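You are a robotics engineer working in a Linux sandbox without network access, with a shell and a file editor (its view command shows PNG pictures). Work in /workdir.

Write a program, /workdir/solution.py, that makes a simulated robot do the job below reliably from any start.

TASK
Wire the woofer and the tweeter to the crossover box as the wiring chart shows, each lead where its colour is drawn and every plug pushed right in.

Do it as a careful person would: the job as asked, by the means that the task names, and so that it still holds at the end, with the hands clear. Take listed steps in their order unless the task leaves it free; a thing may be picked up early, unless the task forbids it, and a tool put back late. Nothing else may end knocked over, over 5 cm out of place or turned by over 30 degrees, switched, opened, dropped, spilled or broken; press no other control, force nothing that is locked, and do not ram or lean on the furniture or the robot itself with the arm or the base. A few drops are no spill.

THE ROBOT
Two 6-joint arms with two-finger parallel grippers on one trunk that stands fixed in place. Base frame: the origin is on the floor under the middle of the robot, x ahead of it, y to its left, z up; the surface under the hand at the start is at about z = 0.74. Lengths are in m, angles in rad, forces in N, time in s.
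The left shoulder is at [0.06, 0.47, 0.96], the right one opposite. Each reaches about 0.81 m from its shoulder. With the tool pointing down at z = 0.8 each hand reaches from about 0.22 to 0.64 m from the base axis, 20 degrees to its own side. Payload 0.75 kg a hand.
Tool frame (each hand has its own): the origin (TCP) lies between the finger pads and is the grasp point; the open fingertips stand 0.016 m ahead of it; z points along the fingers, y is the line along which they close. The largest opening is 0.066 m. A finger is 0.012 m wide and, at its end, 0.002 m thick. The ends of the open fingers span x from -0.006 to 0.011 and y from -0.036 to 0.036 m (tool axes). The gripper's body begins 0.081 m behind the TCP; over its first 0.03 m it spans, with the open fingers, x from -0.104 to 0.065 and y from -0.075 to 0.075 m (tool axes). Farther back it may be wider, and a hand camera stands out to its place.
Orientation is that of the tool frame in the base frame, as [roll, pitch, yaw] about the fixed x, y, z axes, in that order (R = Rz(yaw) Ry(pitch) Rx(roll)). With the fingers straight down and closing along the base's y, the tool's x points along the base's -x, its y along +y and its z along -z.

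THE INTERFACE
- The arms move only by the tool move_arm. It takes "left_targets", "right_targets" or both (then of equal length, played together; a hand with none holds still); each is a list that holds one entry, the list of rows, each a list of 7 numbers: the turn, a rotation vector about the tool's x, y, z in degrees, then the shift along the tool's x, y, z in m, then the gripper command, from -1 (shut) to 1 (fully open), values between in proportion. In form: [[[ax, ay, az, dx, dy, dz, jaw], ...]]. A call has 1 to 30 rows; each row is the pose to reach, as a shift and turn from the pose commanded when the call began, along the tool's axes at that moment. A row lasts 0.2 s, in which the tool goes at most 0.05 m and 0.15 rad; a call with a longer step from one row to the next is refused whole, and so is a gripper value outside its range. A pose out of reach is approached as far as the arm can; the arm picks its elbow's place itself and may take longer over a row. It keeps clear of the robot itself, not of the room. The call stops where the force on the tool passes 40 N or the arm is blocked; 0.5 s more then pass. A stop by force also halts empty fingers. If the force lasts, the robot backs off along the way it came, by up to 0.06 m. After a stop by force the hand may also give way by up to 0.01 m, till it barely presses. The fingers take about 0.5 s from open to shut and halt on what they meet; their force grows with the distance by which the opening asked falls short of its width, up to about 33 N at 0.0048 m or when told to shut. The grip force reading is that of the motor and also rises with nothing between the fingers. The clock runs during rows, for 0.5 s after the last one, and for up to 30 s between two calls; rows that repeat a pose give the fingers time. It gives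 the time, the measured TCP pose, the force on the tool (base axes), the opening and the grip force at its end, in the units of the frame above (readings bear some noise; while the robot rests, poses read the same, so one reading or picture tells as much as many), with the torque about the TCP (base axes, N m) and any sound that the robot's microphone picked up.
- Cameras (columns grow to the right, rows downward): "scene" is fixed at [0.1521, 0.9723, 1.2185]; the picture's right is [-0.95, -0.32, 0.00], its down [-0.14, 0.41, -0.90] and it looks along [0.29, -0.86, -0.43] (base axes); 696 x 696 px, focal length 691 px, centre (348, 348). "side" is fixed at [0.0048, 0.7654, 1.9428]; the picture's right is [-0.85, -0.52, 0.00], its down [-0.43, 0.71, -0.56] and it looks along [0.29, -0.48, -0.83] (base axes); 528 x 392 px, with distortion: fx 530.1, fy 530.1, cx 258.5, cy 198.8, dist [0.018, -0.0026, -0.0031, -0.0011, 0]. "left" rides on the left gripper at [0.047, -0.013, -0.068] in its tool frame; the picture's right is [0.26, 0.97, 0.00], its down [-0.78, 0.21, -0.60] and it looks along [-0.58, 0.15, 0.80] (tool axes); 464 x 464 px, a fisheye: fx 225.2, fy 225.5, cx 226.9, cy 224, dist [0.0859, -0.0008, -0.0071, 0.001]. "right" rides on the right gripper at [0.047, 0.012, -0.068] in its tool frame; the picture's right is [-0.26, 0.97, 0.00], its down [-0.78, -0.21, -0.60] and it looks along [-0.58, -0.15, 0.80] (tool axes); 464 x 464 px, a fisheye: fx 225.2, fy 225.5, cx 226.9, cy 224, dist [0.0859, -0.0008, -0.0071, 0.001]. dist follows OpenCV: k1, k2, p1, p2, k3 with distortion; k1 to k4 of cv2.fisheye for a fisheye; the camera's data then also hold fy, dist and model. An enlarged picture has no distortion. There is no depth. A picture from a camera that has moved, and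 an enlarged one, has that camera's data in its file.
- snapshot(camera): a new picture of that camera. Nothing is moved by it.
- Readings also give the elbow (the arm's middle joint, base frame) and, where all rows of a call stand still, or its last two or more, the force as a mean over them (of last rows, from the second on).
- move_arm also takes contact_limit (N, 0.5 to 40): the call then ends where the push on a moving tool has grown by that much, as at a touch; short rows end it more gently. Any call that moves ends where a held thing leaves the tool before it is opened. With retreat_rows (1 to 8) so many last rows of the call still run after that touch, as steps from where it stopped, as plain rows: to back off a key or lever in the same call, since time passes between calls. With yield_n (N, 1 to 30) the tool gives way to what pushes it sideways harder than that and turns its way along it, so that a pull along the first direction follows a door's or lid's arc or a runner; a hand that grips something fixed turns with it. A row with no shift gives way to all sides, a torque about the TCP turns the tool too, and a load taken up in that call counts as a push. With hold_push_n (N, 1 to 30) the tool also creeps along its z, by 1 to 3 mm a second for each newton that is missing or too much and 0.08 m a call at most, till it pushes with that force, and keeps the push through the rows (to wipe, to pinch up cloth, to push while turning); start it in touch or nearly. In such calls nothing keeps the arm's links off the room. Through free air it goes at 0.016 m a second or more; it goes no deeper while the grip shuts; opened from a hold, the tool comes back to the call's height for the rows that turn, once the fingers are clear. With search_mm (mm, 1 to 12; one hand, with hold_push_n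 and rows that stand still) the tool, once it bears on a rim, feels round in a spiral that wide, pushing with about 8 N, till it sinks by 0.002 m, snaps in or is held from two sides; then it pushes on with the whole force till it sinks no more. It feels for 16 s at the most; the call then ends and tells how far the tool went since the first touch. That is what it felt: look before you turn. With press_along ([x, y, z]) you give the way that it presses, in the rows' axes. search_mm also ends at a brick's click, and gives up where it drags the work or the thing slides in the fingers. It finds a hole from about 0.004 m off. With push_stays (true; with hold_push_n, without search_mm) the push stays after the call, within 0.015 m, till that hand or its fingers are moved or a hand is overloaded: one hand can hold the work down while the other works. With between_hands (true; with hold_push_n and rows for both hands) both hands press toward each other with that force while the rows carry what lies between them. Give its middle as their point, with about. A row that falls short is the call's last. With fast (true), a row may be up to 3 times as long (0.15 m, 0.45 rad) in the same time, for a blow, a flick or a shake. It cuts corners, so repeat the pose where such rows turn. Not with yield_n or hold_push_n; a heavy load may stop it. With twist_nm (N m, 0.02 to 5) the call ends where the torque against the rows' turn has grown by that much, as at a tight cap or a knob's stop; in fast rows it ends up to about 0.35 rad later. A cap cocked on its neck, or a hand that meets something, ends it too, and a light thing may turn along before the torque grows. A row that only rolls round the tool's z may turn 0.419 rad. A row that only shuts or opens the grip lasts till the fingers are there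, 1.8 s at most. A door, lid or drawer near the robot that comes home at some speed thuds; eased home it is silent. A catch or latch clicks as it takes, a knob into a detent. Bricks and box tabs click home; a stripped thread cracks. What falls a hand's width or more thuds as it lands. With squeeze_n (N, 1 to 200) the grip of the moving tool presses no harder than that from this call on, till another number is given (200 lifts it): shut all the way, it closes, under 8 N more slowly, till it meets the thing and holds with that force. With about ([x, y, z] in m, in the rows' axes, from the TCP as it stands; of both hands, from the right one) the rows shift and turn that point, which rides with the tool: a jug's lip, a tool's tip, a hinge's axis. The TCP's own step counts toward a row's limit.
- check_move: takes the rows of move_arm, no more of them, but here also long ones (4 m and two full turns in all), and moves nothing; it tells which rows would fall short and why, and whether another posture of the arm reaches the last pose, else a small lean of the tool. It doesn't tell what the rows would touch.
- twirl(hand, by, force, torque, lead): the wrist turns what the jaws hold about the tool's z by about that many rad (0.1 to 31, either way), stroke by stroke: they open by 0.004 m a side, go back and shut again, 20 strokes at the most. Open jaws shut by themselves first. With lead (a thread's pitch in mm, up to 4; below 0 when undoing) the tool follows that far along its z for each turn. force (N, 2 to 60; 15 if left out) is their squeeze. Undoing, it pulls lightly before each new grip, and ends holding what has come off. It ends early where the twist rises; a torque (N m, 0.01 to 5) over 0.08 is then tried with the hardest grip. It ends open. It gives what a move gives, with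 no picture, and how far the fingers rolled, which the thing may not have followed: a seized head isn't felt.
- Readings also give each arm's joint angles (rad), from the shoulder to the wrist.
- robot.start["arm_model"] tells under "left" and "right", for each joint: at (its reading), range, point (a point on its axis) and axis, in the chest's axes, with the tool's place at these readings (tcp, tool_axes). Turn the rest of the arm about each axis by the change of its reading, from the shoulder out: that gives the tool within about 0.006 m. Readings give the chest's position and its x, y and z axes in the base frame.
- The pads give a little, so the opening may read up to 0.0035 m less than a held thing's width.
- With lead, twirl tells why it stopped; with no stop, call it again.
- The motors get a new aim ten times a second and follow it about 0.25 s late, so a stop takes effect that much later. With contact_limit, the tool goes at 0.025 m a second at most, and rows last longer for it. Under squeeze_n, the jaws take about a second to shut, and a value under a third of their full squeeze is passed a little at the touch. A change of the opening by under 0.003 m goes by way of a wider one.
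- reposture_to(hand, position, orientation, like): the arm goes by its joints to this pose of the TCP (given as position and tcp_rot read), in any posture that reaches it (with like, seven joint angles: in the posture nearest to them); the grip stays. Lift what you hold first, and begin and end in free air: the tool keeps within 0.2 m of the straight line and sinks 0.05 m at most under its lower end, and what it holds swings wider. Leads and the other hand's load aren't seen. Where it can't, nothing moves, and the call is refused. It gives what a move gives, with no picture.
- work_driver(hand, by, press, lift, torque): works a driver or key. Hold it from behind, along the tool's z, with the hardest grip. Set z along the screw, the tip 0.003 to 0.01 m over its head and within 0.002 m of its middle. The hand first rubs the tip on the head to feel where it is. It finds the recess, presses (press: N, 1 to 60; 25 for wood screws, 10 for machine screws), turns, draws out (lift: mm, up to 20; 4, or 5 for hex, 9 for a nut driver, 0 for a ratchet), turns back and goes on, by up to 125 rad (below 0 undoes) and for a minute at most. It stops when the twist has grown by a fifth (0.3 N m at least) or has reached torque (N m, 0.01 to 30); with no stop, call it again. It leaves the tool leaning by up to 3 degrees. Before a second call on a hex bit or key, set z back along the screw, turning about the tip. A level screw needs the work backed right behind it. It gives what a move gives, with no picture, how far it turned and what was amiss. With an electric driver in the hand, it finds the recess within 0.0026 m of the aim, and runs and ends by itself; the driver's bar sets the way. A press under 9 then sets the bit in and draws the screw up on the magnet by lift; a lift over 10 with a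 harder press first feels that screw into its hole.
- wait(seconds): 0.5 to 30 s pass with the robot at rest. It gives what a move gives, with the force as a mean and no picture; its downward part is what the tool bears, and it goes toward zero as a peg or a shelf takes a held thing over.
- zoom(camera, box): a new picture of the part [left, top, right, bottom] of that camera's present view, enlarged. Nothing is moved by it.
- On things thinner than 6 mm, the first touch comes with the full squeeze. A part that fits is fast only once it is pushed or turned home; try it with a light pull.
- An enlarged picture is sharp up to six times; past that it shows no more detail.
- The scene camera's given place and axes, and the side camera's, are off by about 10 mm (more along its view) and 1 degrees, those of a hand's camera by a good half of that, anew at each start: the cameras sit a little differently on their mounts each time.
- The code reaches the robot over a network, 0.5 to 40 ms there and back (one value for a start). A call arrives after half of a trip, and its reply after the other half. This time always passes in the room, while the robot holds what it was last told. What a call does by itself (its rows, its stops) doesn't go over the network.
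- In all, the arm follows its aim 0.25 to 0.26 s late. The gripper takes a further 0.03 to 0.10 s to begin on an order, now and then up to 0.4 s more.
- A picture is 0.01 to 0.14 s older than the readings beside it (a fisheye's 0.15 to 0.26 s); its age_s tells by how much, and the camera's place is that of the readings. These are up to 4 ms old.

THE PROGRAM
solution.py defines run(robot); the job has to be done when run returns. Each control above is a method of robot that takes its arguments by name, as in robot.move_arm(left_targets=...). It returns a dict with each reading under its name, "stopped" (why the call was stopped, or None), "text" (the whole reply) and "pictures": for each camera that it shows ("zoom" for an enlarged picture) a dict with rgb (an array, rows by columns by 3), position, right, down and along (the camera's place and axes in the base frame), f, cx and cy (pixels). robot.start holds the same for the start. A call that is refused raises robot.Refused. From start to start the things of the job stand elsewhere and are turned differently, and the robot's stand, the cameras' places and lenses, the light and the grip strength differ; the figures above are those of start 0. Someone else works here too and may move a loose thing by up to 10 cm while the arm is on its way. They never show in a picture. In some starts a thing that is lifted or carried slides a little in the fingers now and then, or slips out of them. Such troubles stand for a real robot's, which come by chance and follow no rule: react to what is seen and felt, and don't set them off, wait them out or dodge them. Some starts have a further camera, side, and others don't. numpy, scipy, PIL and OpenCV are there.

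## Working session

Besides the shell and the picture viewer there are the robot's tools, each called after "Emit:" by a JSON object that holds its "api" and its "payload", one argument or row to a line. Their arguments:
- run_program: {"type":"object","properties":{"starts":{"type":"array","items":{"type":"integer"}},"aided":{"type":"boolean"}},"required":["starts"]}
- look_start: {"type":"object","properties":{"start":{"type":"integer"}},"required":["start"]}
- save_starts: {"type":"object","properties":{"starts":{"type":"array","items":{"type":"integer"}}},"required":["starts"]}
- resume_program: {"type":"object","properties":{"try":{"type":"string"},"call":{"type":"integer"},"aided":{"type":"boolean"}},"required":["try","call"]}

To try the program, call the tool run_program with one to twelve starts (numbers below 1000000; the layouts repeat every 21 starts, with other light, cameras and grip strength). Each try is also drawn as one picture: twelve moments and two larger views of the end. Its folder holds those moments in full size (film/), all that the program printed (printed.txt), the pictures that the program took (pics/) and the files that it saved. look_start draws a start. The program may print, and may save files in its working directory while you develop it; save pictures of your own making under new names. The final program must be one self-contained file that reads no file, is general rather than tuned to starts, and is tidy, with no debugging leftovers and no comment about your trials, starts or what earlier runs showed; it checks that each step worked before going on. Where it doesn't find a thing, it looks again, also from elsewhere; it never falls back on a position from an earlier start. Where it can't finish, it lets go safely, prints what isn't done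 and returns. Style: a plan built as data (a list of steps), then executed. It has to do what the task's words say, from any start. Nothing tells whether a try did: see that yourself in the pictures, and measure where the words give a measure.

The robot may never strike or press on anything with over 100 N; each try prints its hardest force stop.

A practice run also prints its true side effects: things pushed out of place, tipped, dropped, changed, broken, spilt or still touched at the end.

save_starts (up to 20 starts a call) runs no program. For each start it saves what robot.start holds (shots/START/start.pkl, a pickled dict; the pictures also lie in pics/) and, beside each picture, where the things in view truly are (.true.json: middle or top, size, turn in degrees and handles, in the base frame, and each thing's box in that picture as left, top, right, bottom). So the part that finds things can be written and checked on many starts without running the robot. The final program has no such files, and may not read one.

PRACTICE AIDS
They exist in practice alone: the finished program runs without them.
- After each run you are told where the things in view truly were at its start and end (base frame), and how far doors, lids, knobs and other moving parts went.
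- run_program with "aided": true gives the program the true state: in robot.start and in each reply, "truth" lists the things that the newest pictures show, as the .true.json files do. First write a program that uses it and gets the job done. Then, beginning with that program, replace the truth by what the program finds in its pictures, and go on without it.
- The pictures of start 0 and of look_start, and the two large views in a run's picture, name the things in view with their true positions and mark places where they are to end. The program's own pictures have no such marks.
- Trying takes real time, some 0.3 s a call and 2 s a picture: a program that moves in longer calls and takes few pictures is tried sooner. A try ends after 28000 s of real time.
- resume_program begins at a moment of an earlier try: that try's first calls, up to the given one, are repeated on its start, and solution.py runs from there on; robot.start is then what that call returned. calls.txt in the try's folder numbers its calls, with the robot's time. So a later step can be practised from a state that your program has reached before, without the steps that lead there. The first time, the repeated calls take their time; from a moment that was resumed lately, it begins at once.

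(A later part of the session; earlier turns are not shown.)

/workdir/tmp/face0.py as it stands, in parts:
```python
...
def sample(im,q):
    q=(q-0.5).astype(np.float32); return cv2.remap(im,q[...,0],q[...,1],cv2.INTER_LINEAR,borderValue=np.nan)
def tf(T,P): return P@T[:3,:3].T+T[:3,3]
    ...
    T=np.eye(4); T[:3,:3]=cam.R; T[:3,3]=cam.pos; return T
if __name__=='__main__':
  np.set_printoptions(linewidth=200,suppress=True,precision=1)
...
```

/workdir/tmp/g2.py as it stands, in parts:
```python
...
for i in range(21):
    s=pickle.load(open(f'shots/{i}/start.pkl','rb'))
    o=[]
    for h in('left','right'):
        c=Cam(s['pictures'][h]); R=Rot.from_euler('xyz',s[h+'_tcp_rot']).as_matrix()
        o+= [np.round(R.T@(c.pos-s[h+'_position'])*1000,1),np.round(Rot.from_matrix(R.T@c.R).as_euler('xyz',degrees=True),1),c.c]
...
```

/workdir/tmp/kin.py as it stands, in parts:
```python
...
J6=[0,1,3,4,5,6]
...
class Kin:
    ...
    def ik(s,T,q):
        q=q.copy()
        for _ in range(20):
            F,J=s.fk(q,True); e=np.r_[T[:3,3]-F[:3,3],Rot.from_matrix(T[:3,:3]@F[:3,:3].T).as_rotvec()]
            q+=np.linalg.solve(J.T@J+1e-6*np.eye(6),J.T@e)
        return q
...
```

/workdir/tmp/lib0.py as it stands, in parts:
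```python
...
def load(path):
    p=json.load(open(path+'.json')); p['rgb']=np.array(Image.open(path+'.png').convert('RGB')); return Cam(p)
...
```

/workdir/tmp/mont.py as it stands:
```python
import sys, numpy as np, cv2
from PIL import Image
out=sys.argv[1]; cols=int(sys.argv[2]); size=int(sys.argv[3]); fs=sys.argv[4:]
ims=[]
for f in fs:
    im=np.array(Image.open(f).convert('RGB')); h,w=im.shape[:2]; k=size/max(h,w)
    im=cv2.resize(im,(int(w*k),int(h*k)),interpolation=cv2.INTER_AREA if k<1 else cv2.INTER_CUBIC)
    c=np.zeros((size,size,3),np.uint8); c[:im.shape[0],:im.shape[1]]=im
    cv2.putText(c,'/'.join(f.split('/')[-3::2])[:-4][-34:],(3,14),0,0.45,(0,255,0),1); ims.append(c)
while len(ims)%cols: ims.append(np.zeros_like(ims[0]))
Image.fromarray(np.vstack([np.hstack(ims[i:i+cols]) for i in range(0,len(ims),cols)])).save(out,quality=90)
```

```bash
cd /workdir; cat > tmp/play.py <<'E'
import sys; sys.path.insert(0,'tmp')
from face0 import *
np.set_printoptions(linewidth=200,suppress=True,precision=1)
F=pickle.load(open('tmp/fits.pkl','rb'))
MOUNT={}
for h,sy,yw in(('left',-1,75.2),('right',1,104.8)):
    M=np.eye(4); M[:3,:3]=Rot.from_euler('xyz',[-36.6,0,yw],degrees=True).as_matrix(); M[:3,3]=[.0474,sy*.0125,-.0675]; MOUNT[h]=M
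for st,js in(('005_start9',(0,2,3)),('005_start5',(0,3)),('005_start0',(2,))):
    L=pickle.load(open(f'runs/{st}/log.pkl','rb')); K={h:Kin(L[0]['r'],h) for h in('left','right')}
    for j in js:
        print(st,j); rows=[]
        for s_,j_,e,T,W in F:
            if s_!=st or j_!=j: continue
            h=e['cam']; q=np.array(e['r'][h+'_joint angles'])[J6]
            Ht=W@np.linalg.inv(T)@np.linalg.inv(MOUNT[h]); qt=K[h].ik(Ht,q)
            qs=np.array([np.array(m['r'][h+'_joint angles'])[J6] for m in L if m['kind']=='move' and m['h']==h and m['r']['t']<=e['r']['t']])
            rows.append((qt-q,np.diff(qs,axis=0)[-3:]))
        mean=np.mean([r[0] for r in rows],0); print('mean',mean*1000)
        for d,hist in rows: print((d-mean)*1000,' | ',' '.join('(%4d %4d %4d)'%tuple(hist[:,i]*1000) if len(hist)==3 else '' for i in range(6)))
E
python3 tmp/play.py
```

```text
005_start9 0
mean [ 29.2 -33.1  44.2 -35.1 -50.6  69.2]
[  4.1 -11.5  10.   -4.1   3.9   4.3]  |       
[ -4.3   1.6 -16.7  22.6  12.2 -19.9]  |  (  -2  -23   16) (  13    3    0) (   2  -37   89) ( -62  136 -117) ( -10    5  -72) (  27 -101  102)
[ -6.2  -6.6  19.6  -9.7 -24.4   1.5]  |  (  21  -32   37) (   0    0   14) ( -40  -19  -62) (  41  -16   -2) (  69  -21   92) (  28  -12    9)
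[ -0.1   6.7 -14.7   7.    8.5  -2.5]  |  ( -16    4    7) ( -14    0   -7) ( 102  -74   78) (  44  -20  -82) ( -98   68  -43) ( -28   -2   70)
[  2.    5.8 -10.5   7.1   7.2  -1.9]  |  (  12   -2    0) (   0   11   -4) ( -92   -4   72) (  75   22 -102) (  97  -10  -66) ( -90  -28   92)
[-2.5 -0.   4.4  0.  -1.5 -3.7]  |  ( -29   -9    9) (  -2    0    0) ( -30   -2    0) (  95   14  -18) (  -9   -2   -5) ( -78  -33   23)
[  5.4   1.2   4.8 -13.7  -1.3  15.2]  |  (   0    5   -7) (   0   -1    1) (   2   12   -7) (  -3  -13   16) ( -16    9    7) (   8   13  -30)
[ 0.4  1.4 -0.5 -2.5 -2.5  1.9]  |  (   0    2   -2) (   0    0    0) (   0   -6    8) (   2    0   -2) (  -9    7    0) (  19   -2   -7)
[ 1.2  1.4  3.7 -6.7 -1.9  5.1]  |  (  10   -7   -1) (   0    0    0) (   7  -21   16) ( -10   -2   -7) ( -10   35  -46) (  27   -6   -7)
005_start9 2
mean [ -9.2  31.1 -48.1  20.5  29.9 -48.7]
[  3.  -12.1   8.3  -5.7   6.2   6.3]  |       
[ 0.7  2.5 -6.9 -6.2 -0.   8.8]  |  (  14    5   -9) (  30    0    0) ( -26    4   22) ( -82   23   47) ( -16  -44   33) (  20   71  -78)
[ -7.2   1.    2.2  22.  -16.1 -24.5]  |  ( -12  -28   28) (  -2    0    0) ( -61   61    3) ( -45  153 -127) (  74  -74   60) (  13 -133  181)
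[  9.    1.4  -3.9 -20.2  11.3  18.3]  |  (  16    0  -40) ( -18   -2    0) (  28  -18    7) (-109   84   95) ( -54   16  -46) (  76 -125  -93)
[-1.2  0.5  1.6  2.5 -4.4 -4.2]  |  (  21   12    1) (   0    0    0) (  12   -2   -4) ( -36   28  -53) (  12  -16    7) (  60    8   71)
[-2.1  1.1 -0.2 10.6  1.  -2.1]  |  ( -20    8    4) (  -1    1    0) ( -40    8    5) (  49  -13  -24) (  59  -23   -7) (-102   16    8)
[ 0.3  1.8  0.9 -9.3  0.6  7.8]  |  (  -5    7   -2) (   6    0    0) ( -19   18    1) (  52  -48   18) (  14  -22   -1) ( -38   64  -22)
[ 0.4  2.2 -1.7 -4.9  0.1  3.2]  |  (  -5    0    3) (   6    1   -1) ( -34   12    2) (   2  -17  -13) (  49  -16    0) ( -21   17   30)
[ -2.8   1.6  -0.2  11.2   1.2 -13.5]  |  (   0    0    5) (   0    0    0) (  11    2   -2) (  28   -9  -37) (   0  -14    0) ( -19   -7   38)
005_start9 3
mean [ -4.8  33.6 -43.8  14.9  28.1 -40.6]
[  3.  -12.2   8.2  -1.4   1.9   2.6]  |  (-121 -302  -54) (-695  506  281) ( 621 -359 -137) ( 246  117   -9) (  80 -166 -147) (-291 -339  -21)
[  3.7  -2.3  12.9 -16.6 -13.6  14.4]  |  (   5    0  -26) (  13    0   14) ( -44   56  -58) (  28  -42  100) (  53  -72   39) (   0   49 -115)
[ 0.8  1.7 -3.1 -7.1 -1.9  3.2]  |  (  38    7  -16) (   1   28    2) (  54  -66   10) ( -87  -32  106) ( -73   85   -5) ( 102   11 -121)
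[ 4.5  2.4 -7.2  5.5  6.3  3. ]  |  (  -1   17  -17) (  -9   -1    0) (  -8  -18   18) ( -63  -70  -23) (  22   13  -53) (  23  106  -18)
[ -4.3  -0.6  -1.2  19.2   5.2 -12.7]  |  ( -16   -2   30) ( -35   -4   14) ( 108  -49  -28) (  63   98 -176) ( -74   85  -20) ( -66  -15  109)
[-0.6  3.5  0.5 -2.2  0.5  4.5]  |  ( -19   -2    0) (   2    0   -2) (  28   -8  -10) (  82    9    9) ( -23   29   -6) ( -45  -32  -14)
[-1.8  2.4 -1.1  1.  -1.3 -3.5]  |  (   0    0    0) (   0    0    0) (   0    0   10) (  -4    4    6) (  -1    0  -20) (  12   11  -14)
[-1.8  1.6 -9.7  3.8  7.3 -9.3]  |  (   0   -2    5) (   0    0    0) ( -20   -6   20) (   3   -8  -15) (  25   14  -28) (  -5   -7   42)
[-3.5  3.5  0.8 -2.2 -4.4 -2.2]  |  (   0   -7    6) (   0   -2    0) (  11    0  -13) ( -22   24   13) (  -7    7   16) (   0  -14   -2)
005_start5 0
mean [ 12.  -27.9  33.4  57.4 -57.7  55.4]
[  9.7 -16.9  10.5  -8.1   8.3   9.4]  |       
[-10.4   1.6 -12.6  35.9   4.3 -32.8]  |  (   0  -30   30) (  18    1   -1) (   4  -32   51) ( -84  176 -162) ( -13    0  -36) (  54 -162  170)
[-10.5  -2.8  12.7 -20.5 -20.1  14.8]  |  (  27  -40   40) (   0    0   14) ( -26   -7  -53) (  65  -38   36) (  54  -32   90) (   9   -4  -16)
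[  1.2   9.1 -14.1  10.    4.1  -5.5]  |  ( -17    2   12) (  -6   -1  -14) (  76  -41   49) (  38  -24  -98) ( -91   54  -11) ( -35    0  100)
[  2.9   5.4 -13.8  16.6   7.4 -11.9]  |  (  10   -1    1) (   0    8   -3) ( -67   -7   58) ( 115   24 -137) (  71  -14  -39) (-126  -42  143)
[-0.1 -0.1  9.7 -1.3 -6.1 -3.6]  |  ( -38   -5    5) (  -2    0    0) ( -14   -1   -7) ( 109    7  -11) ( -37   -2    0) (-108  -24   16)
[  5.1   0.7   4.1 -13.7  -4.1  11.1]  |  (   2    3   -7) (   0    0    0) (   0    4    0) ( -14    0   11) ( -12   16    2) (  16    2  -26)
[ 1.3  1.4  1.8 -7.6 -0.9  7.9]  |  (   2    4    0) (   2    2    0) (  -1   -5    1) ( -21   21   -7) ( -13   13    1) (  45  -26   -2)
[  0.8   1.7   1.6 -11.3   7.1  10.5]  |  (   7   -7    1) (   0    0    0) (   6   -9    0) ( -12    6  -13) ( -14   35  -28) (  26  -17    7)
005_start5 3
mean [ 12.2 -31.2  17.4  29.6  24.7  31.4]
[  6.5 -21.4   8.    3.4  13.9  -2.6]  |  (-405  -64  -85) (-612  312  299) ( 492 -100  -96) ( 309    8  -71) ( -32 -190 -212) (-597  -18   13)
[ -0.1   2.    3.9 -15.8  -7.3  14.3]  |  (  -2    2  -31) (   6    0    8) ( -36   52  -40) (  70  -74  114) (  42  -60   11) ( -34   90 -147)
[  2.4   2.7  -5.4 -33.5   0.3  29.3]  |  (  49    0  -16) (   2   42    3) (  36  -64   10) (-137    7  127) ( -44   78  -12) ( 168  -35 -159)
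[  8.1   4.4 -10.2   9.7  12.8  -1.8]  |  (  -5   19  -16) ( -19    0    0) (  -4  -25   25) ( -70  -64  -45) (  33   26  -56) (  42  104    3)
[ -3.1  -2.4   2.4  30.2  -1.9 -15.8]  |  (  -7   -9   28) ( -26   -5   12) (  91  -46  -26) (  41  147 -208) ( -69   71    0) ( -36  -78  149)
[-0.1  3.4  4.8 -2.1 -4.3  4.4]  |  ( -12   -3   -2) (   2   -2    0) (  28   -4  -16) (  79   27   -3) ( -30   20    0) ( -41  -41  -10)
[-1.7  5.  -2.3 -1.5 -3.5 -0.2]  |  (  -2    2    0) (   0    0   -2) (   4    2    3) (   3    7   -3) (  -4    2  -14) (   5    9   -5)
[ -7.    2.7  -6.7  12.8   3.1 -26.5]  |  (   0   -2    9) (  -1    0    1) ( -15   -2   17) (  18  -18  -30) (  17    7  -24) ( -25   11   61)
[ -4.8   3.4   5.6  -3.2 -13.2  -0.9]  |  (   0  -12    5) (  -1    0    0) (  16   -7  -16) ( -32   53    9) (  -9   11   17) (   0  -44    5)
005_start0 2
mean [ 21.2  17.1 -43.2 -33.7  62.9  35.6]
[  5.4 -18.6  18.5  -5.7  -0.8   8.2]  |       
[ -1.7   1.9   3.9  -1.3 -10.3  -0.3]  |  (   3    6    0) (  61    4  -32) ( -92   17   78) ( -37   -8   34) (  33  -49   -2) ( -35   94  -46)
[-4.6  6.5 -6.   6.9 -1.4 -2.2]  |  ( -18  -12   18) (  22  -46   -2) (-145  210  -37) (   0   57  -33) ( 117 -186  113) ( -38   -9   74)
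[  6.2   8.6 -11.4  -3.8  16.7   2.1]  |  (  14    2  -26) (   0   -2  -30) (  13  -46  111) (-100   54   17) ( -26    7 -113) (  46  -92    0)
[ -1.2  -4.    7.9   5.6 -13.5 -12.9]  |  (  12    7    0) (  -1   22    2) ( -13  -65    2) (   5   15  -24) (  42    0   21) (  16   26   38)
[-0.7 -1.4  1.4  1.5 -1.6  0.6]  |  ( -20   10    0) (  -2    2    0) (  -9   -2    2) (  44  -25   -7) (  19   -3    0) ( -94   21    0)
[-0.2  2.6 -6.8 -4.1  8.4  4.7]  |  (  -4    4    0) (  16    3    0) ( -49   26    4) (  34  -31    2) (  18   -9  -14) ( -29   43    2)
[-2.2  3.8 -7.1  0.4  3.8 -1.2]  |  (  -6    2    4) (   2    2    0) ( -44    2    5) (  29  -32   -2) (  49    0    0) ( -51   30   21)
[-1.   0.7 -0.4  0.7 -1.4  0.9]  |  (   0    0    0) (   0    0    0) (  39    5   -9) (  15   -4  -13) ( -21  -25   18) (   0  -16    4)
```

```bash
cd /workdir; ls runs/005_start9/pics/*.png | tail -16 | tr '\n' ' '; python3 tmp/mont.py tmp/m.jpg 4 480 $(ls runs/005_start9/pics/*.png | tail -16 | head -8) $(ls runs/005_start5/pics/*.png | tail -8)
```

```text
runs/005_start9/pics/185_left.png runs/005_start9/pics/186_zoom.png runs/005_start9/pics/189_left.png runs/005_start9/pics/190_zoom.png runs/005_start9/pics/192_left.png runs/005_start9/pics/193_zoom.png runs/005_start9/pics/195_left.png runs/005_start9/pics/196_zoom.png runs/005_start9/pics/198_right.png runs/005_start9/pics/199_zoom.png runs/005_start9/pics/202_right.png runs/005_start9/pics/203_zoom.png runs/005_start9/pics/205_right.png runs/005_start9/pics/206_zoom.png runs/005_start9/pics/208_right.png runs/005_start9/pics/209_zoom.png 
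```

View /workdir/tmp/m.jpg

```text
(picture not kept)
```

```bash
cd /workdir; cat > tmp/fing0.py <<'E'
import sys; sys.path.insert(0,'tmp')
from face0 import *
np.set_printoptions(linewidth=200,suppress=True,precision=1)
L=pickle.load(open('runs/005_start9/log.pkl','rb')); pics=[e for e in L if e['kind']=='pic'][-16:-8][1::2]
for e in pics:
    c=Cam(e['pic']); m=(c.rgb.max(2)<100).astype(np.uint8); m=cv2.morphologyEx(m,cv2.MORPH_OPEN,np.ones((3,3)))
    print(e['r']['left_grip_width'],c.f,c.c)
    for k in cv2.findContours(m,cv2.RETR_EXTERNAL,cv2.CHAIN_APPROX_NONE)[0]:
        if cv2.contourArea(k)>5000: print(cv2.approxPolyDP(k,1.3,True)[:,0].tolist())
c=Cam(pics[0]['pic']); im=(np.clip(c.rgb[40:260,20:460].astype(float)/120,0,1)**0.8*255).astype(np.uint8)
c=Cam(pics[3]['pic']); im2=(np.clip(c.rgb[80:300,20:460].astype(float)/120,0,1)**0.8*255).astype(np.uint8)
Image.fromarray(cv2.resize(np.vstack([im,im2]),None,fx=3,fy=3,interpolation=cv2.INTER_CUBIC)).save('tmp/m.jpg',quality=92)
E
python3 tmp/fing0.py
```

```text
0.0657 [436.9 436.9] [236.6 204.8]
[[386, 156], [369, 187], [379, 240], [373, 242], [359, 259], [358, 265], [362, 263], [373, 248], [378, 248], [381, 252], [400, 341], [404, 368], [402, 369], [359, 361], [359, 363], [405, 371], [408, 384], [394, 388], [381, 400], [374, 419], [374, 439], [376, 448], [383, 463], [400, 463], [390, 450], [386, 439], [385, 427], [391, 409], [398, 402], [410, 399], [412, 401], [413, 411], [394, 420], [397, 432], [393, 438], [408, 452], [421, 452], [424, 463], [463, 463], [463, 297], [448, 271], [449, 269], [463, 282], [463, 197], [395, 158]]
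[[95, 82], [0, 93], [0, 332], [6, 338], [16, 342], [28, 342], [39, 336], [38, 329], [29, 322], [15, 318], [2, 318], [7, 308], [13, 308], [33, 314], [51, 323], [69, 339], [73, 348], [73, 353], [70, 359], [64, 365], [53, 370], [22, 372], [0, 367], [1, 375], [23, 379], [58, 378], [57, 374], [60, 372], [69, 376], [82, 370], [92, 359], [94, 353], [93, 340], [86, 328], [75, 317], [52, 303], [16, 290], [26, 273], [28, 266], [30, 264], [30, 271], [33, 270], [33, 264], [30, 262], [60, 205], [71, 209], [72, 212], [111, 218], [147, 228], [145, 242], [118, 347], [121, 346], [123, 339], [129, 339], [129, 335], [148, 337], [150, 332], [138, 327], [144, 325], [144, 315], [142, 311], [148, 300], [147, 292], [154, 286], [154, 281], [150, 279], [154, 277], [154, 273], [151, 272], [157, 270], [155, 261], [158, 260], [158, 257], [155, 254], [159, 253], [159, 251], [155, 249], [157, 238], [153, 236], [153, 231], [151, 228], [148, 228], [146, 224], [136, 220], [76, 206], [62, 201], [100, 125], [103, 84]]
0.0433 [436.9 436.9] [236.6 204.8]
[[341, 145], [326, 177], [341, 288], [339, 294], [336, 295], [330, 303], [330, 309], [332, 309], [340, 297], [343, 302], [345, 312], [344, 320], [348, 334], [366, 463], [463, 463], [463, 391], [460, 386], [463, 382], [459, 382], [408, 283], [409, 280], [448, 329], [463, 345], [463, 215], [347, 145]]
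[[0, 123], [0, 463], [19, 463], [39, 415], [46, 418], [82, 421], [229, 443], [240, 447], [308, 458], [312, 460], [312, 463], [349, 463], [351, 440], [296, 431], [306, 417], [299, 420], [288, 420], [283, 418], [282, 420], [274, 420], [273, 422], [271, 419], [268, 419], [267, 423], [264, 422], [265, 427], [263, 428], [263, 431], [265, 432], [260, 436], [260, 440], [255, 439], [254, 441], [241, 439], [237, 441], [235, 439], [209, 438], [179, 433], [176, 431], [165, 431], [149, 426], [132, 426], [118, 422], [111, 422], [106, 419], [92, 419], [89, 417], [82, 417], [81, 415], [73, 415], [72, 413], [63, 414], [60, 412], [53, 412], [43, 408], [51, 382], [58, 380], [57, 377], [60, 374], [69, 378], [81, 373], [89, 366], [94, 357], [95, 348], [91, 336], [77, 318], [118, 221], [147, 230], [147, 238], [118, 349], [123, 349], [123, 346], [128, 345], [129, 341], [135, 341], [136, 339], [150, 339], [151, 334], [141, 329], [148, 326], [148, 320], [144, 316], [146, 315], [145, 310], [147, 307], [152, 306], [150, 293], [160, 285], [159, 276], [154, 274], [159, 273], [161, 244], [159, 243], [159, 239], [154, 237], [153, 230], [147, 225], [132, 220], [120, 219], [119, 215], [151, 137], [157, 97], [147, 96]]
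0.026 [436.9 436.9] [236.6 204.8]
[[307, 136], [293, 169], [317, 434], [296, 431], [306, 419], [306, 417], [304, 417], [299, 421], [278, 422], [278, 425], [286, 425], [287, 428], [274, 429], [276, 435], [286, 437], [282, 438], [282, 441], [277, 444], [270, 445], [262, 442], [249, 443], [223, 439], [223, 442], [308, 458], [316, 458], [318, 456], [320, 463], [449, 463], [453, 448], [453, 435], [449, 419], [440, 403], [420, 387], [416, 378], [417, 375], [432, 378], [432, 376], [414, 372], [384, 307], [387, 308], [425, 366], [451, 377], [450, 379], [435, 377], [435, 379], [463, 384], [463, 233], [315, 138]]
[[195, 107], [186, 106], [0, 155], [0, 463], [81, 463], [95, 423], [100, 423], [100, 420], [97, 421], [96, 419], [117, 353], [123, 343], [124, 337], [128, 335], [130, 337], [141, 337], [146, 339], [149, 336], [148, 333], [140, 328], [143, 327], [144, 323], [140, 311], [142, 309], [142, 304], [146, 304], [145, 295], [151, 286], [151, 283], [147, 278], [151, 277], [149, 272], [152, 268], [155, 268], [153, 263], [149, 262], [157, 259], [157, 257], [152, 257], [151, 255], [154, 254], [153, 248], [188, 143]]
0.012 [436.9 436.9] [236.6 204.8]
[[278, 129], [265, 168], [279, 443], [270, 445], [266, 442], [249, 443], [222, 439], [222, 442], [231, 442], [265, 450], [278, 450], [280, 452], [280, 463], [407, 463], [406, 452], [412, 455], [420, 455], [434, 446], [430, 438], [434, 429], [422, 417], [417, 414], [408, 414], [400, 419], [397, 418], [394, 408], [402, 402], [412, 400], [427, 406], [436, 416], [441, 428], [442, 445], [440, 452], [429, 463], [463, 463], [463, 432], [456, 440], [453, 440], [451, 424], [441, 404], [431, 394], [416, 387], [402, 387], [390, 393], [379, 370], [382, 366], [379, 366], [375, 360], [377, 359], [390, 365], [390, 367], [384, 367], [384, 369], [395, 371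], [400, 370], [401, 372], [411, 374], [448, 391], [459, 402], [463, 412], [463, 251], [285, 130]]
[[225, 114], [217, 114], [59, 169], [23, 184], [0, 179], [0, 463], [130, 463], [226, 118]]
```

View /workdir/tmp/m.jpg

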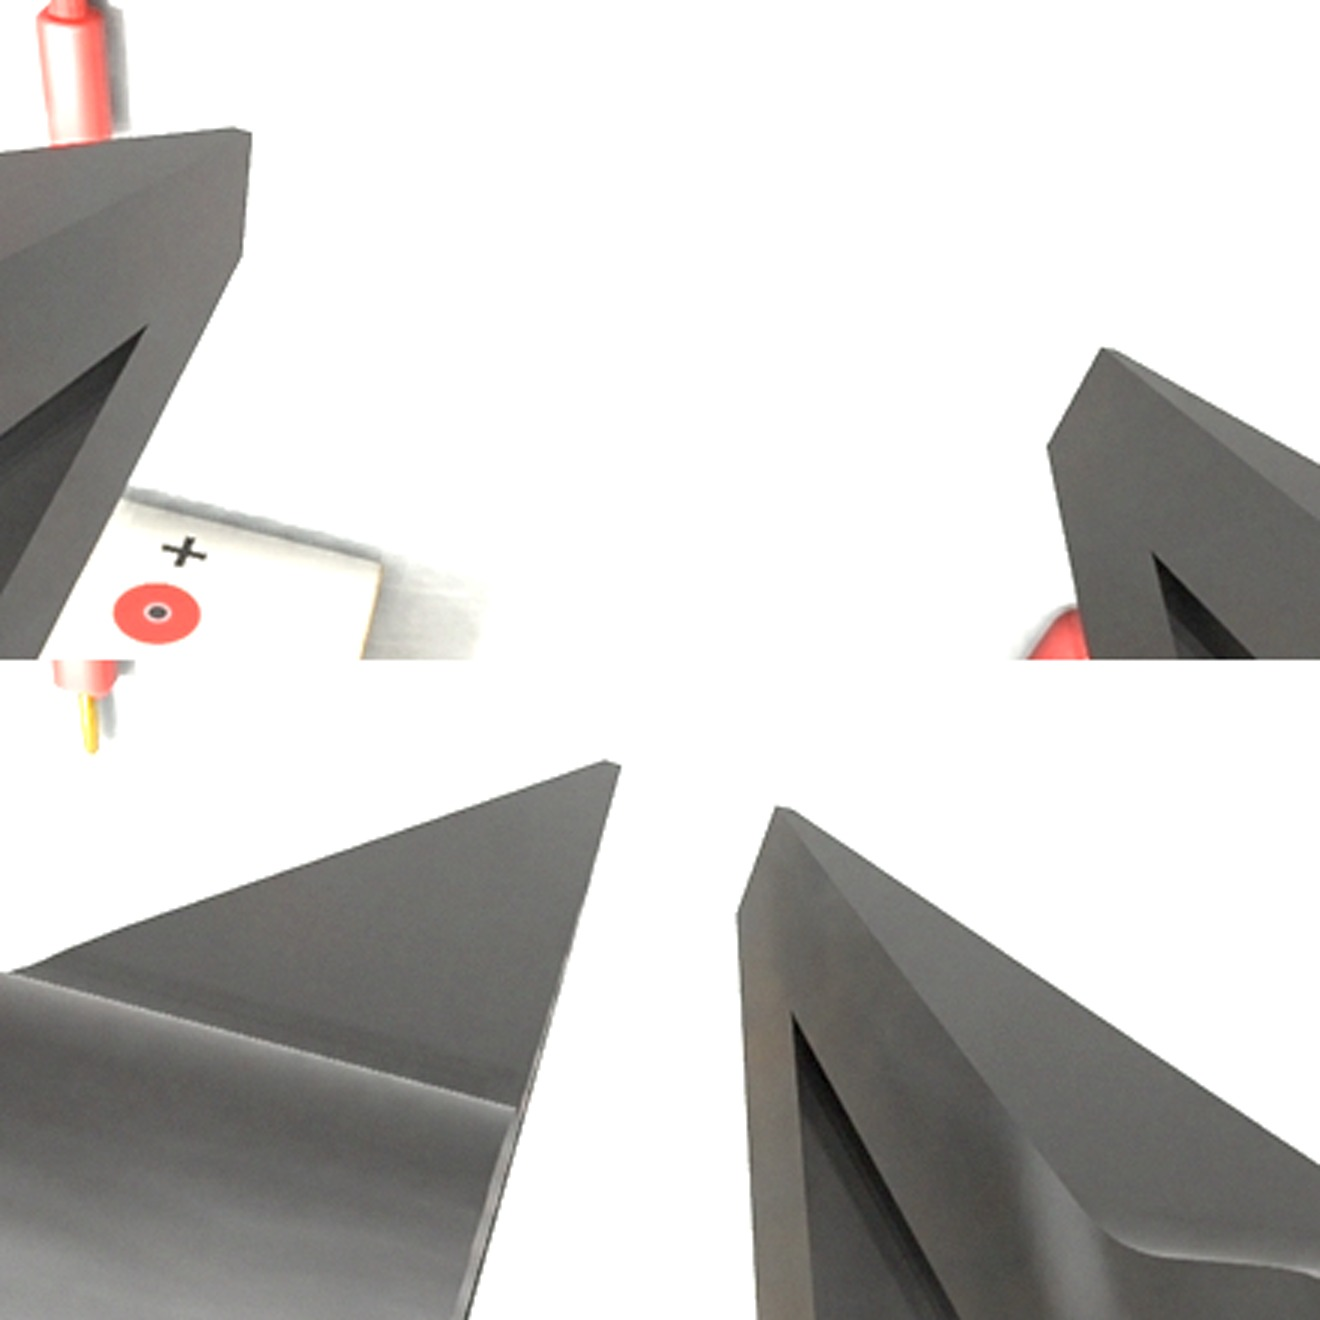

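```bash
cd /workdir; cat > tmp/fing1.py <<'E'
import sys; sys.path.insert(0,'tmp')
from face0 import *
np.set_printoptions(linewidth=200,suppress=True,precision=2)
MOUNT={}
for h,sy,yw in(('left',-1,75.2),('right',1,104.8)):
    M=np.eye(4); M[:3,:3]=Rot.from_euler('xyz',[-36.6,0,yw],degrees=True).as_matrix(); M[:3,3]=[.0474,sy*.0125,-.0675]; MOUNT[h]=M
def segs(g):
    xb,yb,zb,xc,zc,x3,y3,xa,ya,x1,y1=g
    return np.array([[[xb,yb,zb],[xc,yb,zc]],[[xc,yb,zc],[x3,y3,-.03]],[[x1,y1,-.005],[xa,ya,zb]]])
def mount(h,x):
    M=MOUNT[h].copy(); M[:3,3]+=x[:3]; M[:3,:3]=cv2.Rodrigues(np.array(x[3:6],float))[0]@M[:3,:3]; return M
def lines(cam,h,x,g,w):
    S=segs(g)+[0,w/2,0]; S=np.concatenate([S,(S*[1,-1,1])[:,::-1]]); Mi=np.linalg.inv(mount(h,x))
    t=np.linspace(.12,.88,12)[None,:,None]; P=S[:,:1]*(1-t)+S[:,1:]*t; D=np.broadcast_to(S[:,1:]-S[:,:1],P.shape)
    P=P.reshape(-1,3); D=D.reshape(-1,3); q=cam.pc(tf(Mi,P)); d=cam.pc(tf(Mi,P+D*.001))-q; n=np.c_[-d[:,1],d[:,0]]; n/=np.linalg.norm(n,axis=1)[:,None]
    return q,n
def find(im,q,n,r):
    s=np.arange(-r-1,r+1.01,0.5); pr=sample(im,q[:,None]+s[None,:,None]*n[:,None])
    g=np.nan_to_num(pr[:,2:]-pr[:,:-2]); k=np.argmax(g[:,1:-1],1)+1; i=np.arange(len(q))
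    a,b,c=g[i,k-1],g[i,k],g[i,k+1]; d=s[k+1]+0.5*np.clip(0.5*(a-c)/np.minimum(a-2*b+c,-1e-6),-1,1)
    return q+d[:,None]*n,(b>8)&(b>=a)&(b>=c)
if __name__=='__main__':
    L=pickle.load(open('runs/005_start9/log.pkl','rb')); pics=[e for e in L if e['kind']=='pic'][-16:-8][1::2]
    cam=Cam(pics[0]['pic'])
    obs={.0657:dict(B=[(386,156),(103,84)],C=[(369,187),(100,125)],A=[(391,156),(98,82)],E3=[(400,341),(60,205)],E1=[(463,197),(0,93)]),
         .0433:dict(B=[(341,145),(157,97)],C=[(326,177),(151,137)],A=[(346,145),(152,95)],E3=[(366,463),(19,463)],E1=[(463,215),(0,123)]),
         .026:dict(B=[(307,136),(195,107)],C=[(293,169),(188,143)],A=[(312,136),(190,105)],E3=[(320,463),(81,463)],E1=[(463,233),(0,155)])}
    def res(p):
        x=np.r_[p[:6]]; g=p[6:]; Mi=np.linalg.inv(mount('left',x)); r=[x[:3]/.004,x[3:]/.005,[(g[1])/.0005,(g[2]-.016)/.0005]]
        for w,o in obs.items():
            for k,s in enumerate((1,-1)):
                S=(segs(g)+[0,w/2,0])*[1,s,1]; q=cam.pc(tf(Mi,S))
                r+=[q[0,0]-o['B'][k],q[0,1]-o['C'][k],q[2,1]-o['A'][k]]
                for nm,i in(('E3',1),('E1',2)):
                    d=q[i,1]-q[i,0]; e=o[nm][k]-q[i,0]; r.append([(d[0]*e[1]-d[1]*e[0])/np.linalg.norm(d)])
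        return np.concatenate(r)
    s=least_squares(res,np.r_[np.zeros(6),np.array([6,0,16,-6,16,-20,0,6,2,15,12])/1000],x_scale=.001); print(s.x*1000,np.abs(s.fun).max()); g=s.x[6:]
    data=[]
    for i in range(21):
        st=pickle.load(open(f'shots/{i}/start.pkl','rb'))
        for h in MOUNT: data.append([(i,h),Cam(st['pictures'][h]),st[h+'_grip_width']])
    for i in(0,5,9):
        L=pickle.load(open(f'runs/005_start{i}/log.pkl','rb'))
        for e in [e for e in L if e['kind']=='pic'][-16:]:
            if e['r'][e['cam']+'_grip_width']>.03: data.append([(i,e['cam']),Cam(e['pic']),e['r'][e['cam']+'_grip_width']])
    X={}
    for d in data:
        key,c,w=d; im=cv2.GaussianBlur(c.rgb.max(2).astype(np.float32),(0,0),.8); d.append(im)
        if key in X: continue
        q,n=lines(c,key[1],np.zeros(6),g,w)
        S=segs(g)+[0,w/2,0]; S=np.concatenate([S,(S*[1,-1,1])[:,::-1]]); t=np.linspace(.12,.88,12)[None,:,None]; P=(S[:,:1]*(1-t)+S[:,1:]*t).reshape(-1,3)
        a=np.arange(-.016,.0161,.001); G=np.stack(np.meshgrid(a,a,a),-1).reshape(-1,3)[::3]; M=MOUNT[key[1]]
        Q=c.pc((P[None]-G[:,None]-M[:3,3])@M[:3,:3]); sc=np.nansum(np.clip(sample(im,Q+2*n)-sample(im,Q-2*n),-60,60),1)
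        X[key]=np.r_[G[np.argmax(sc)],0,0,0]; print(key,X[key][:3]*1000,sc.max()/72)
    keys=list(X)
    from scipy.sparse import lil_matrix
    for r in(4,2,2):
        E=[]
        for key,c,w,im in data:
            q,n=lines(c,key[1],X[key],g,w); e,ok=find(im,q,n,r*c.f[0]/225); E.append((e,n,ok))
        def res(p):
            g=p[:11]; x=p[11:].reshape(-1,6); out=[]
            for (key,c,w,im),(e,n,ok) in zip(data,E):
                q,n=lines(c,key[1],x[keys.index(key)],g,w); rr=((q-e)*n).sum(1)*ok/.25; out.append(rr/np.sqrt(np.sqrt(1+rr*rr/2)))
            return np.concatenate(out+[(x/np.array([.004]*3+[.006]*3)).ravel()*2])
        sp=lil_matrix((72*len(data)+6*len(keys),11+6*len(keys)))
        for j,d in enumerate(data): k=keys.index(d[0]); sp[72*j:72*j+72,:11]=1; sp[72*j:72*j+72,11+6*k:17+6*k]=1
        for k in range(6*len(keys)): sp[72*len(data)+k,11+k]=1
        p=np.r_[g,np.concatenate([X[k] for k in keys])]
        from scipy.optimize._numdiff import approx_derivative
        for it in range(8):
            J=approx_derivative(res,p,method='2-point',abs_step=1e-6,sparsity=sp).toarray(); f=res(p); p=p-np.linalg.solve(J.T@J+np.eye(len(p))*1e3,J.T@f)
        g=p[:11]; X=dict(zip(keys,p[11:].reshape(-1,6))); print(g*1000,np.median(abs(f)),np.mean([e[2].mean() for e in E]))
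    x=np.array(list(X.values())); print(x.mean(0)*1000,x.std(0)*1000)
    for k in keys: print(k,X[k]*1000)
    pickle.dump((g,X),open('tmp/mounts.pkl','wb'))
E
python3 tmp/fing1.py | awk 'NR==1||NR>43'
```

```text
[ -0.    -2.53  -5.94  -2.45  -0.37  -7.19   6.42  -0.04  16.09  -3.02  16.1  -19.65   4.44   6.64   1.14  10.62  10.94] 1.484051451738875
[ 23.46   0.02  16.94   1.68  16.62 -14.57   4.39  11.39   1.98  15.92  11.24] 0.49311289717835205 0.9869528619528619
[ 10.3   -0.    16.52   1.77  16.61 -14.53   4.4   11.52   2.12  15.93  11.28] 0.3790627337913243 0.8268097643097644
[ 20.35   0.01  16.91   1.73  16.68 -14.56   4.4   11.45   2.04  15.98  11.25] 0.4430110858138955 0.9869528619528619
[ 2.85 -0.11  0.64  0.03  0.22 -0.73] [4.19 3.14 5.99 4.72 4.4  6.64]
(0, 'left') [ 3.22 -0.09  5.23  1.98 -7.01  6.72]
(0, 'right') [ 9.84  2.37 -3.36 -1.65  8.23  6.19]
(1, 'left') [ 2.27 -1.34  4.38 -4.6  -0.43 -2.67]
(1, 'right') [ 2.71 -0.45  0.33  1.4   5.23 -5.4 ]
(2, 'left') [12.26 -3.72 -7.2   0.25  0.79 -3.13]
(2, 'right') [  1.39   0.2    4.18 -13.     2.82   2.96]
(3, 'left') [-0.97 -5.7  -5.68 -2.81 -2.95  2.95]
(3, 'right') [ 2.55  4.38  2.64  5.27  3.03 -6.88]
(4, 'left') [ 6.09  2.16  7.61 -6.52 -2.22  9.3 ]
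(4, 'right') [-1.37  3.54  0.53 -2.13  8.07  4.85]
(5, 'left') [  6.25  -2.15  -2.     5.26   6.17 -13.69]
(5, 'right') [10.36  1.74 -8.54 -6.78  2.42 -4.24]
(6, 'left') [ 0.96  0.66 -7.19  2.55 -7.63 -8.47]
(6, 'right') [-8.79 -1.86  7.44  3.37 -1.45  6.25]
(7, 'left') [-1.55 -2.    8.9  -0.61  0.17 -3.06]
(7, 'right') [ 6.64  0.2  -2.69  5.94  3.46 -1.54]
(8, 'left') [  3.96  -8.33 -11.47   5.02   1.79   2.07]
(8, 'right') [-1.27  0.07  0.43  1.57 -6.81 -2.08]
(9, 'left') [ 5.32 -2.61 -5.5  -0.7  -1.39 -8.33]
(9, 'right') [-1.21  1.69  7.18  4.12 -1.38 -0.76]
(10, 'left') [ 4.59  2.66 -4.73 -6.55  2.62  8.17]
(10, 'right') [-3.42 -1.83  7.99  0.44 -5.76  5.19]
(11, 'left') [ 4.04 -2.89  3.75  5.49 -1.01 -3.36]
(11, 'right') [ 3.92 -2.37  7.34  0.82 -0.35 -7.65]
(12, 'left') [  1.     2.78  13.05   1.68  -1.96 -18.04]
(12, 'right') [ 1.46 -1.3   3.3   0.49 -3.32  7.48]
(13, 'left') [ 1.72  0.09 -2.9   5.87 -2.38 -5.3 ]
(13, 'right') [ 4.17 -1.09  9.69 -2.65  9.    0.24]
(14, 'left') [ 2.33 -3.04  3.65  7.53  9.29 -3.69]
(14, 'right') [ 2.24  4.25  7.77  2.69 -3.    5.6 ]
(15, 'left') [ -1.44   1.31  -0.17   2.78  -4.14 -13.28]
(15, 'right') [ 1.26  5.02 -9.92 -1.01  1.86 -2.93]
(16, 'left') [-4.09 -0.07 -1.93 -3.16 -8.82  1.23]
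(16, 'right') [ 1.57  6.8  -4.95  2.34  4.3  -1.18]
(17, 'left') [ 3.83  1.52  4.6  -1.32  4.01 10.35]
(17, 'right') [ 8.14 -0.07 -0.57  1.97  3.33  2.47]
(18, 'left') [ 2.94 -1.29 -0.78 -1.26 -1.44  4.29]
(18, 'right') [ 7.61  3.46 -2.29 -3.95  0.7  -2.89]
(19, 'left') [ 0.48  3.88  5.96 -8.62  1.69 -5.39]
(19, 'right') [ 8.72 -2.28 -6.31 -9.28 -0.45 11.96]
(20, 'left') [ 9.86 -1.57 -6.7  -0.74 -2.69  1.67]
(20, 'right') [ 0.06 -7.39  5.64  9.64 -3.21 -6.7 ]
```

```bash
cd /workdir; sed -i 's/xb,yb,zb,xc,zc,x3,y3,xa,ya,x1,y1=g/xb,yb,zb,xc,zc,x3,y3,xa,ya,x1,y1=g; xb=xa; zc=zb/; s/np.eye(len(p))\*1e3/np.eye(len(p))*1e2/; s/for r in(4,2,2)/for r in(4,2,2,2)/' tmp/fing1.py; python3 tmp/fing1.py | awk 'NR>43&&NR<49'
cat > tmp/g3.py <<'E'
import sys; sys.path.insert(0,'tmp')
from face0 import *
a=np.array(Image.open('runs/003_start0/pics/002_zoom.png').convert('RGB'))[430:640,140:580]
b=np.array(Image.open('runs/004_start0/pics/027_zoom.png').convert('RGB'))[100:360,120:300]
c=np.array(Image.open('runs/004_start0/pics/061_zoom.png').convert('RGB'))[40:300,140:340]
a=cv2.resize(a,None,fx=3.5,fy=3.5,interpolation=cv2.INTER_CUBIC); bc=cv2.resize(np.hstack([b,c]),None,fx=3.5,fy=3.5,interpolation=cv2.INTER_CUBIC)
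o=np.zeros((a.shape[0]+bc.shape[0],a.shape[1],3),np.uint8); o[:a.shape[0]]=a; o[a.shape[0]:,:bc.shape[1]]=bc
Image.fromarray(o).save('tmp/m.jpg',quality=92)
E
python3 tmp/g3.py
```

```text
[-1071.89     0.      16.69     1.77   -76.78   -14.49     4.37    11.51     2.16    16.01    11.26] 0.496430287241017 0.9867424242424242
[-1071.89     0.01    16.73     1.68   -76.78   -14.59     4.38    11.42     2.18    15.94    11.23] 0.458287694976371 0.9867424242424242
[-1071.89     0.      16.73     1.73   -76.78   -14.53     4.37    11.48     2.15    15.98    11.26] 0.4552877187991692 0.9871632996632995
[-1071.89     0.      16.74     1.74   -76.78   -14.53     4.38    11.48     2.15    15.99    11.24] 0.456082261509519 0.9869528619528619
[ 2.84 -0.09  0.7   0.21  0.16 -0.58] [4.18 3.14 6.   4.73 4.48 6.67]
```

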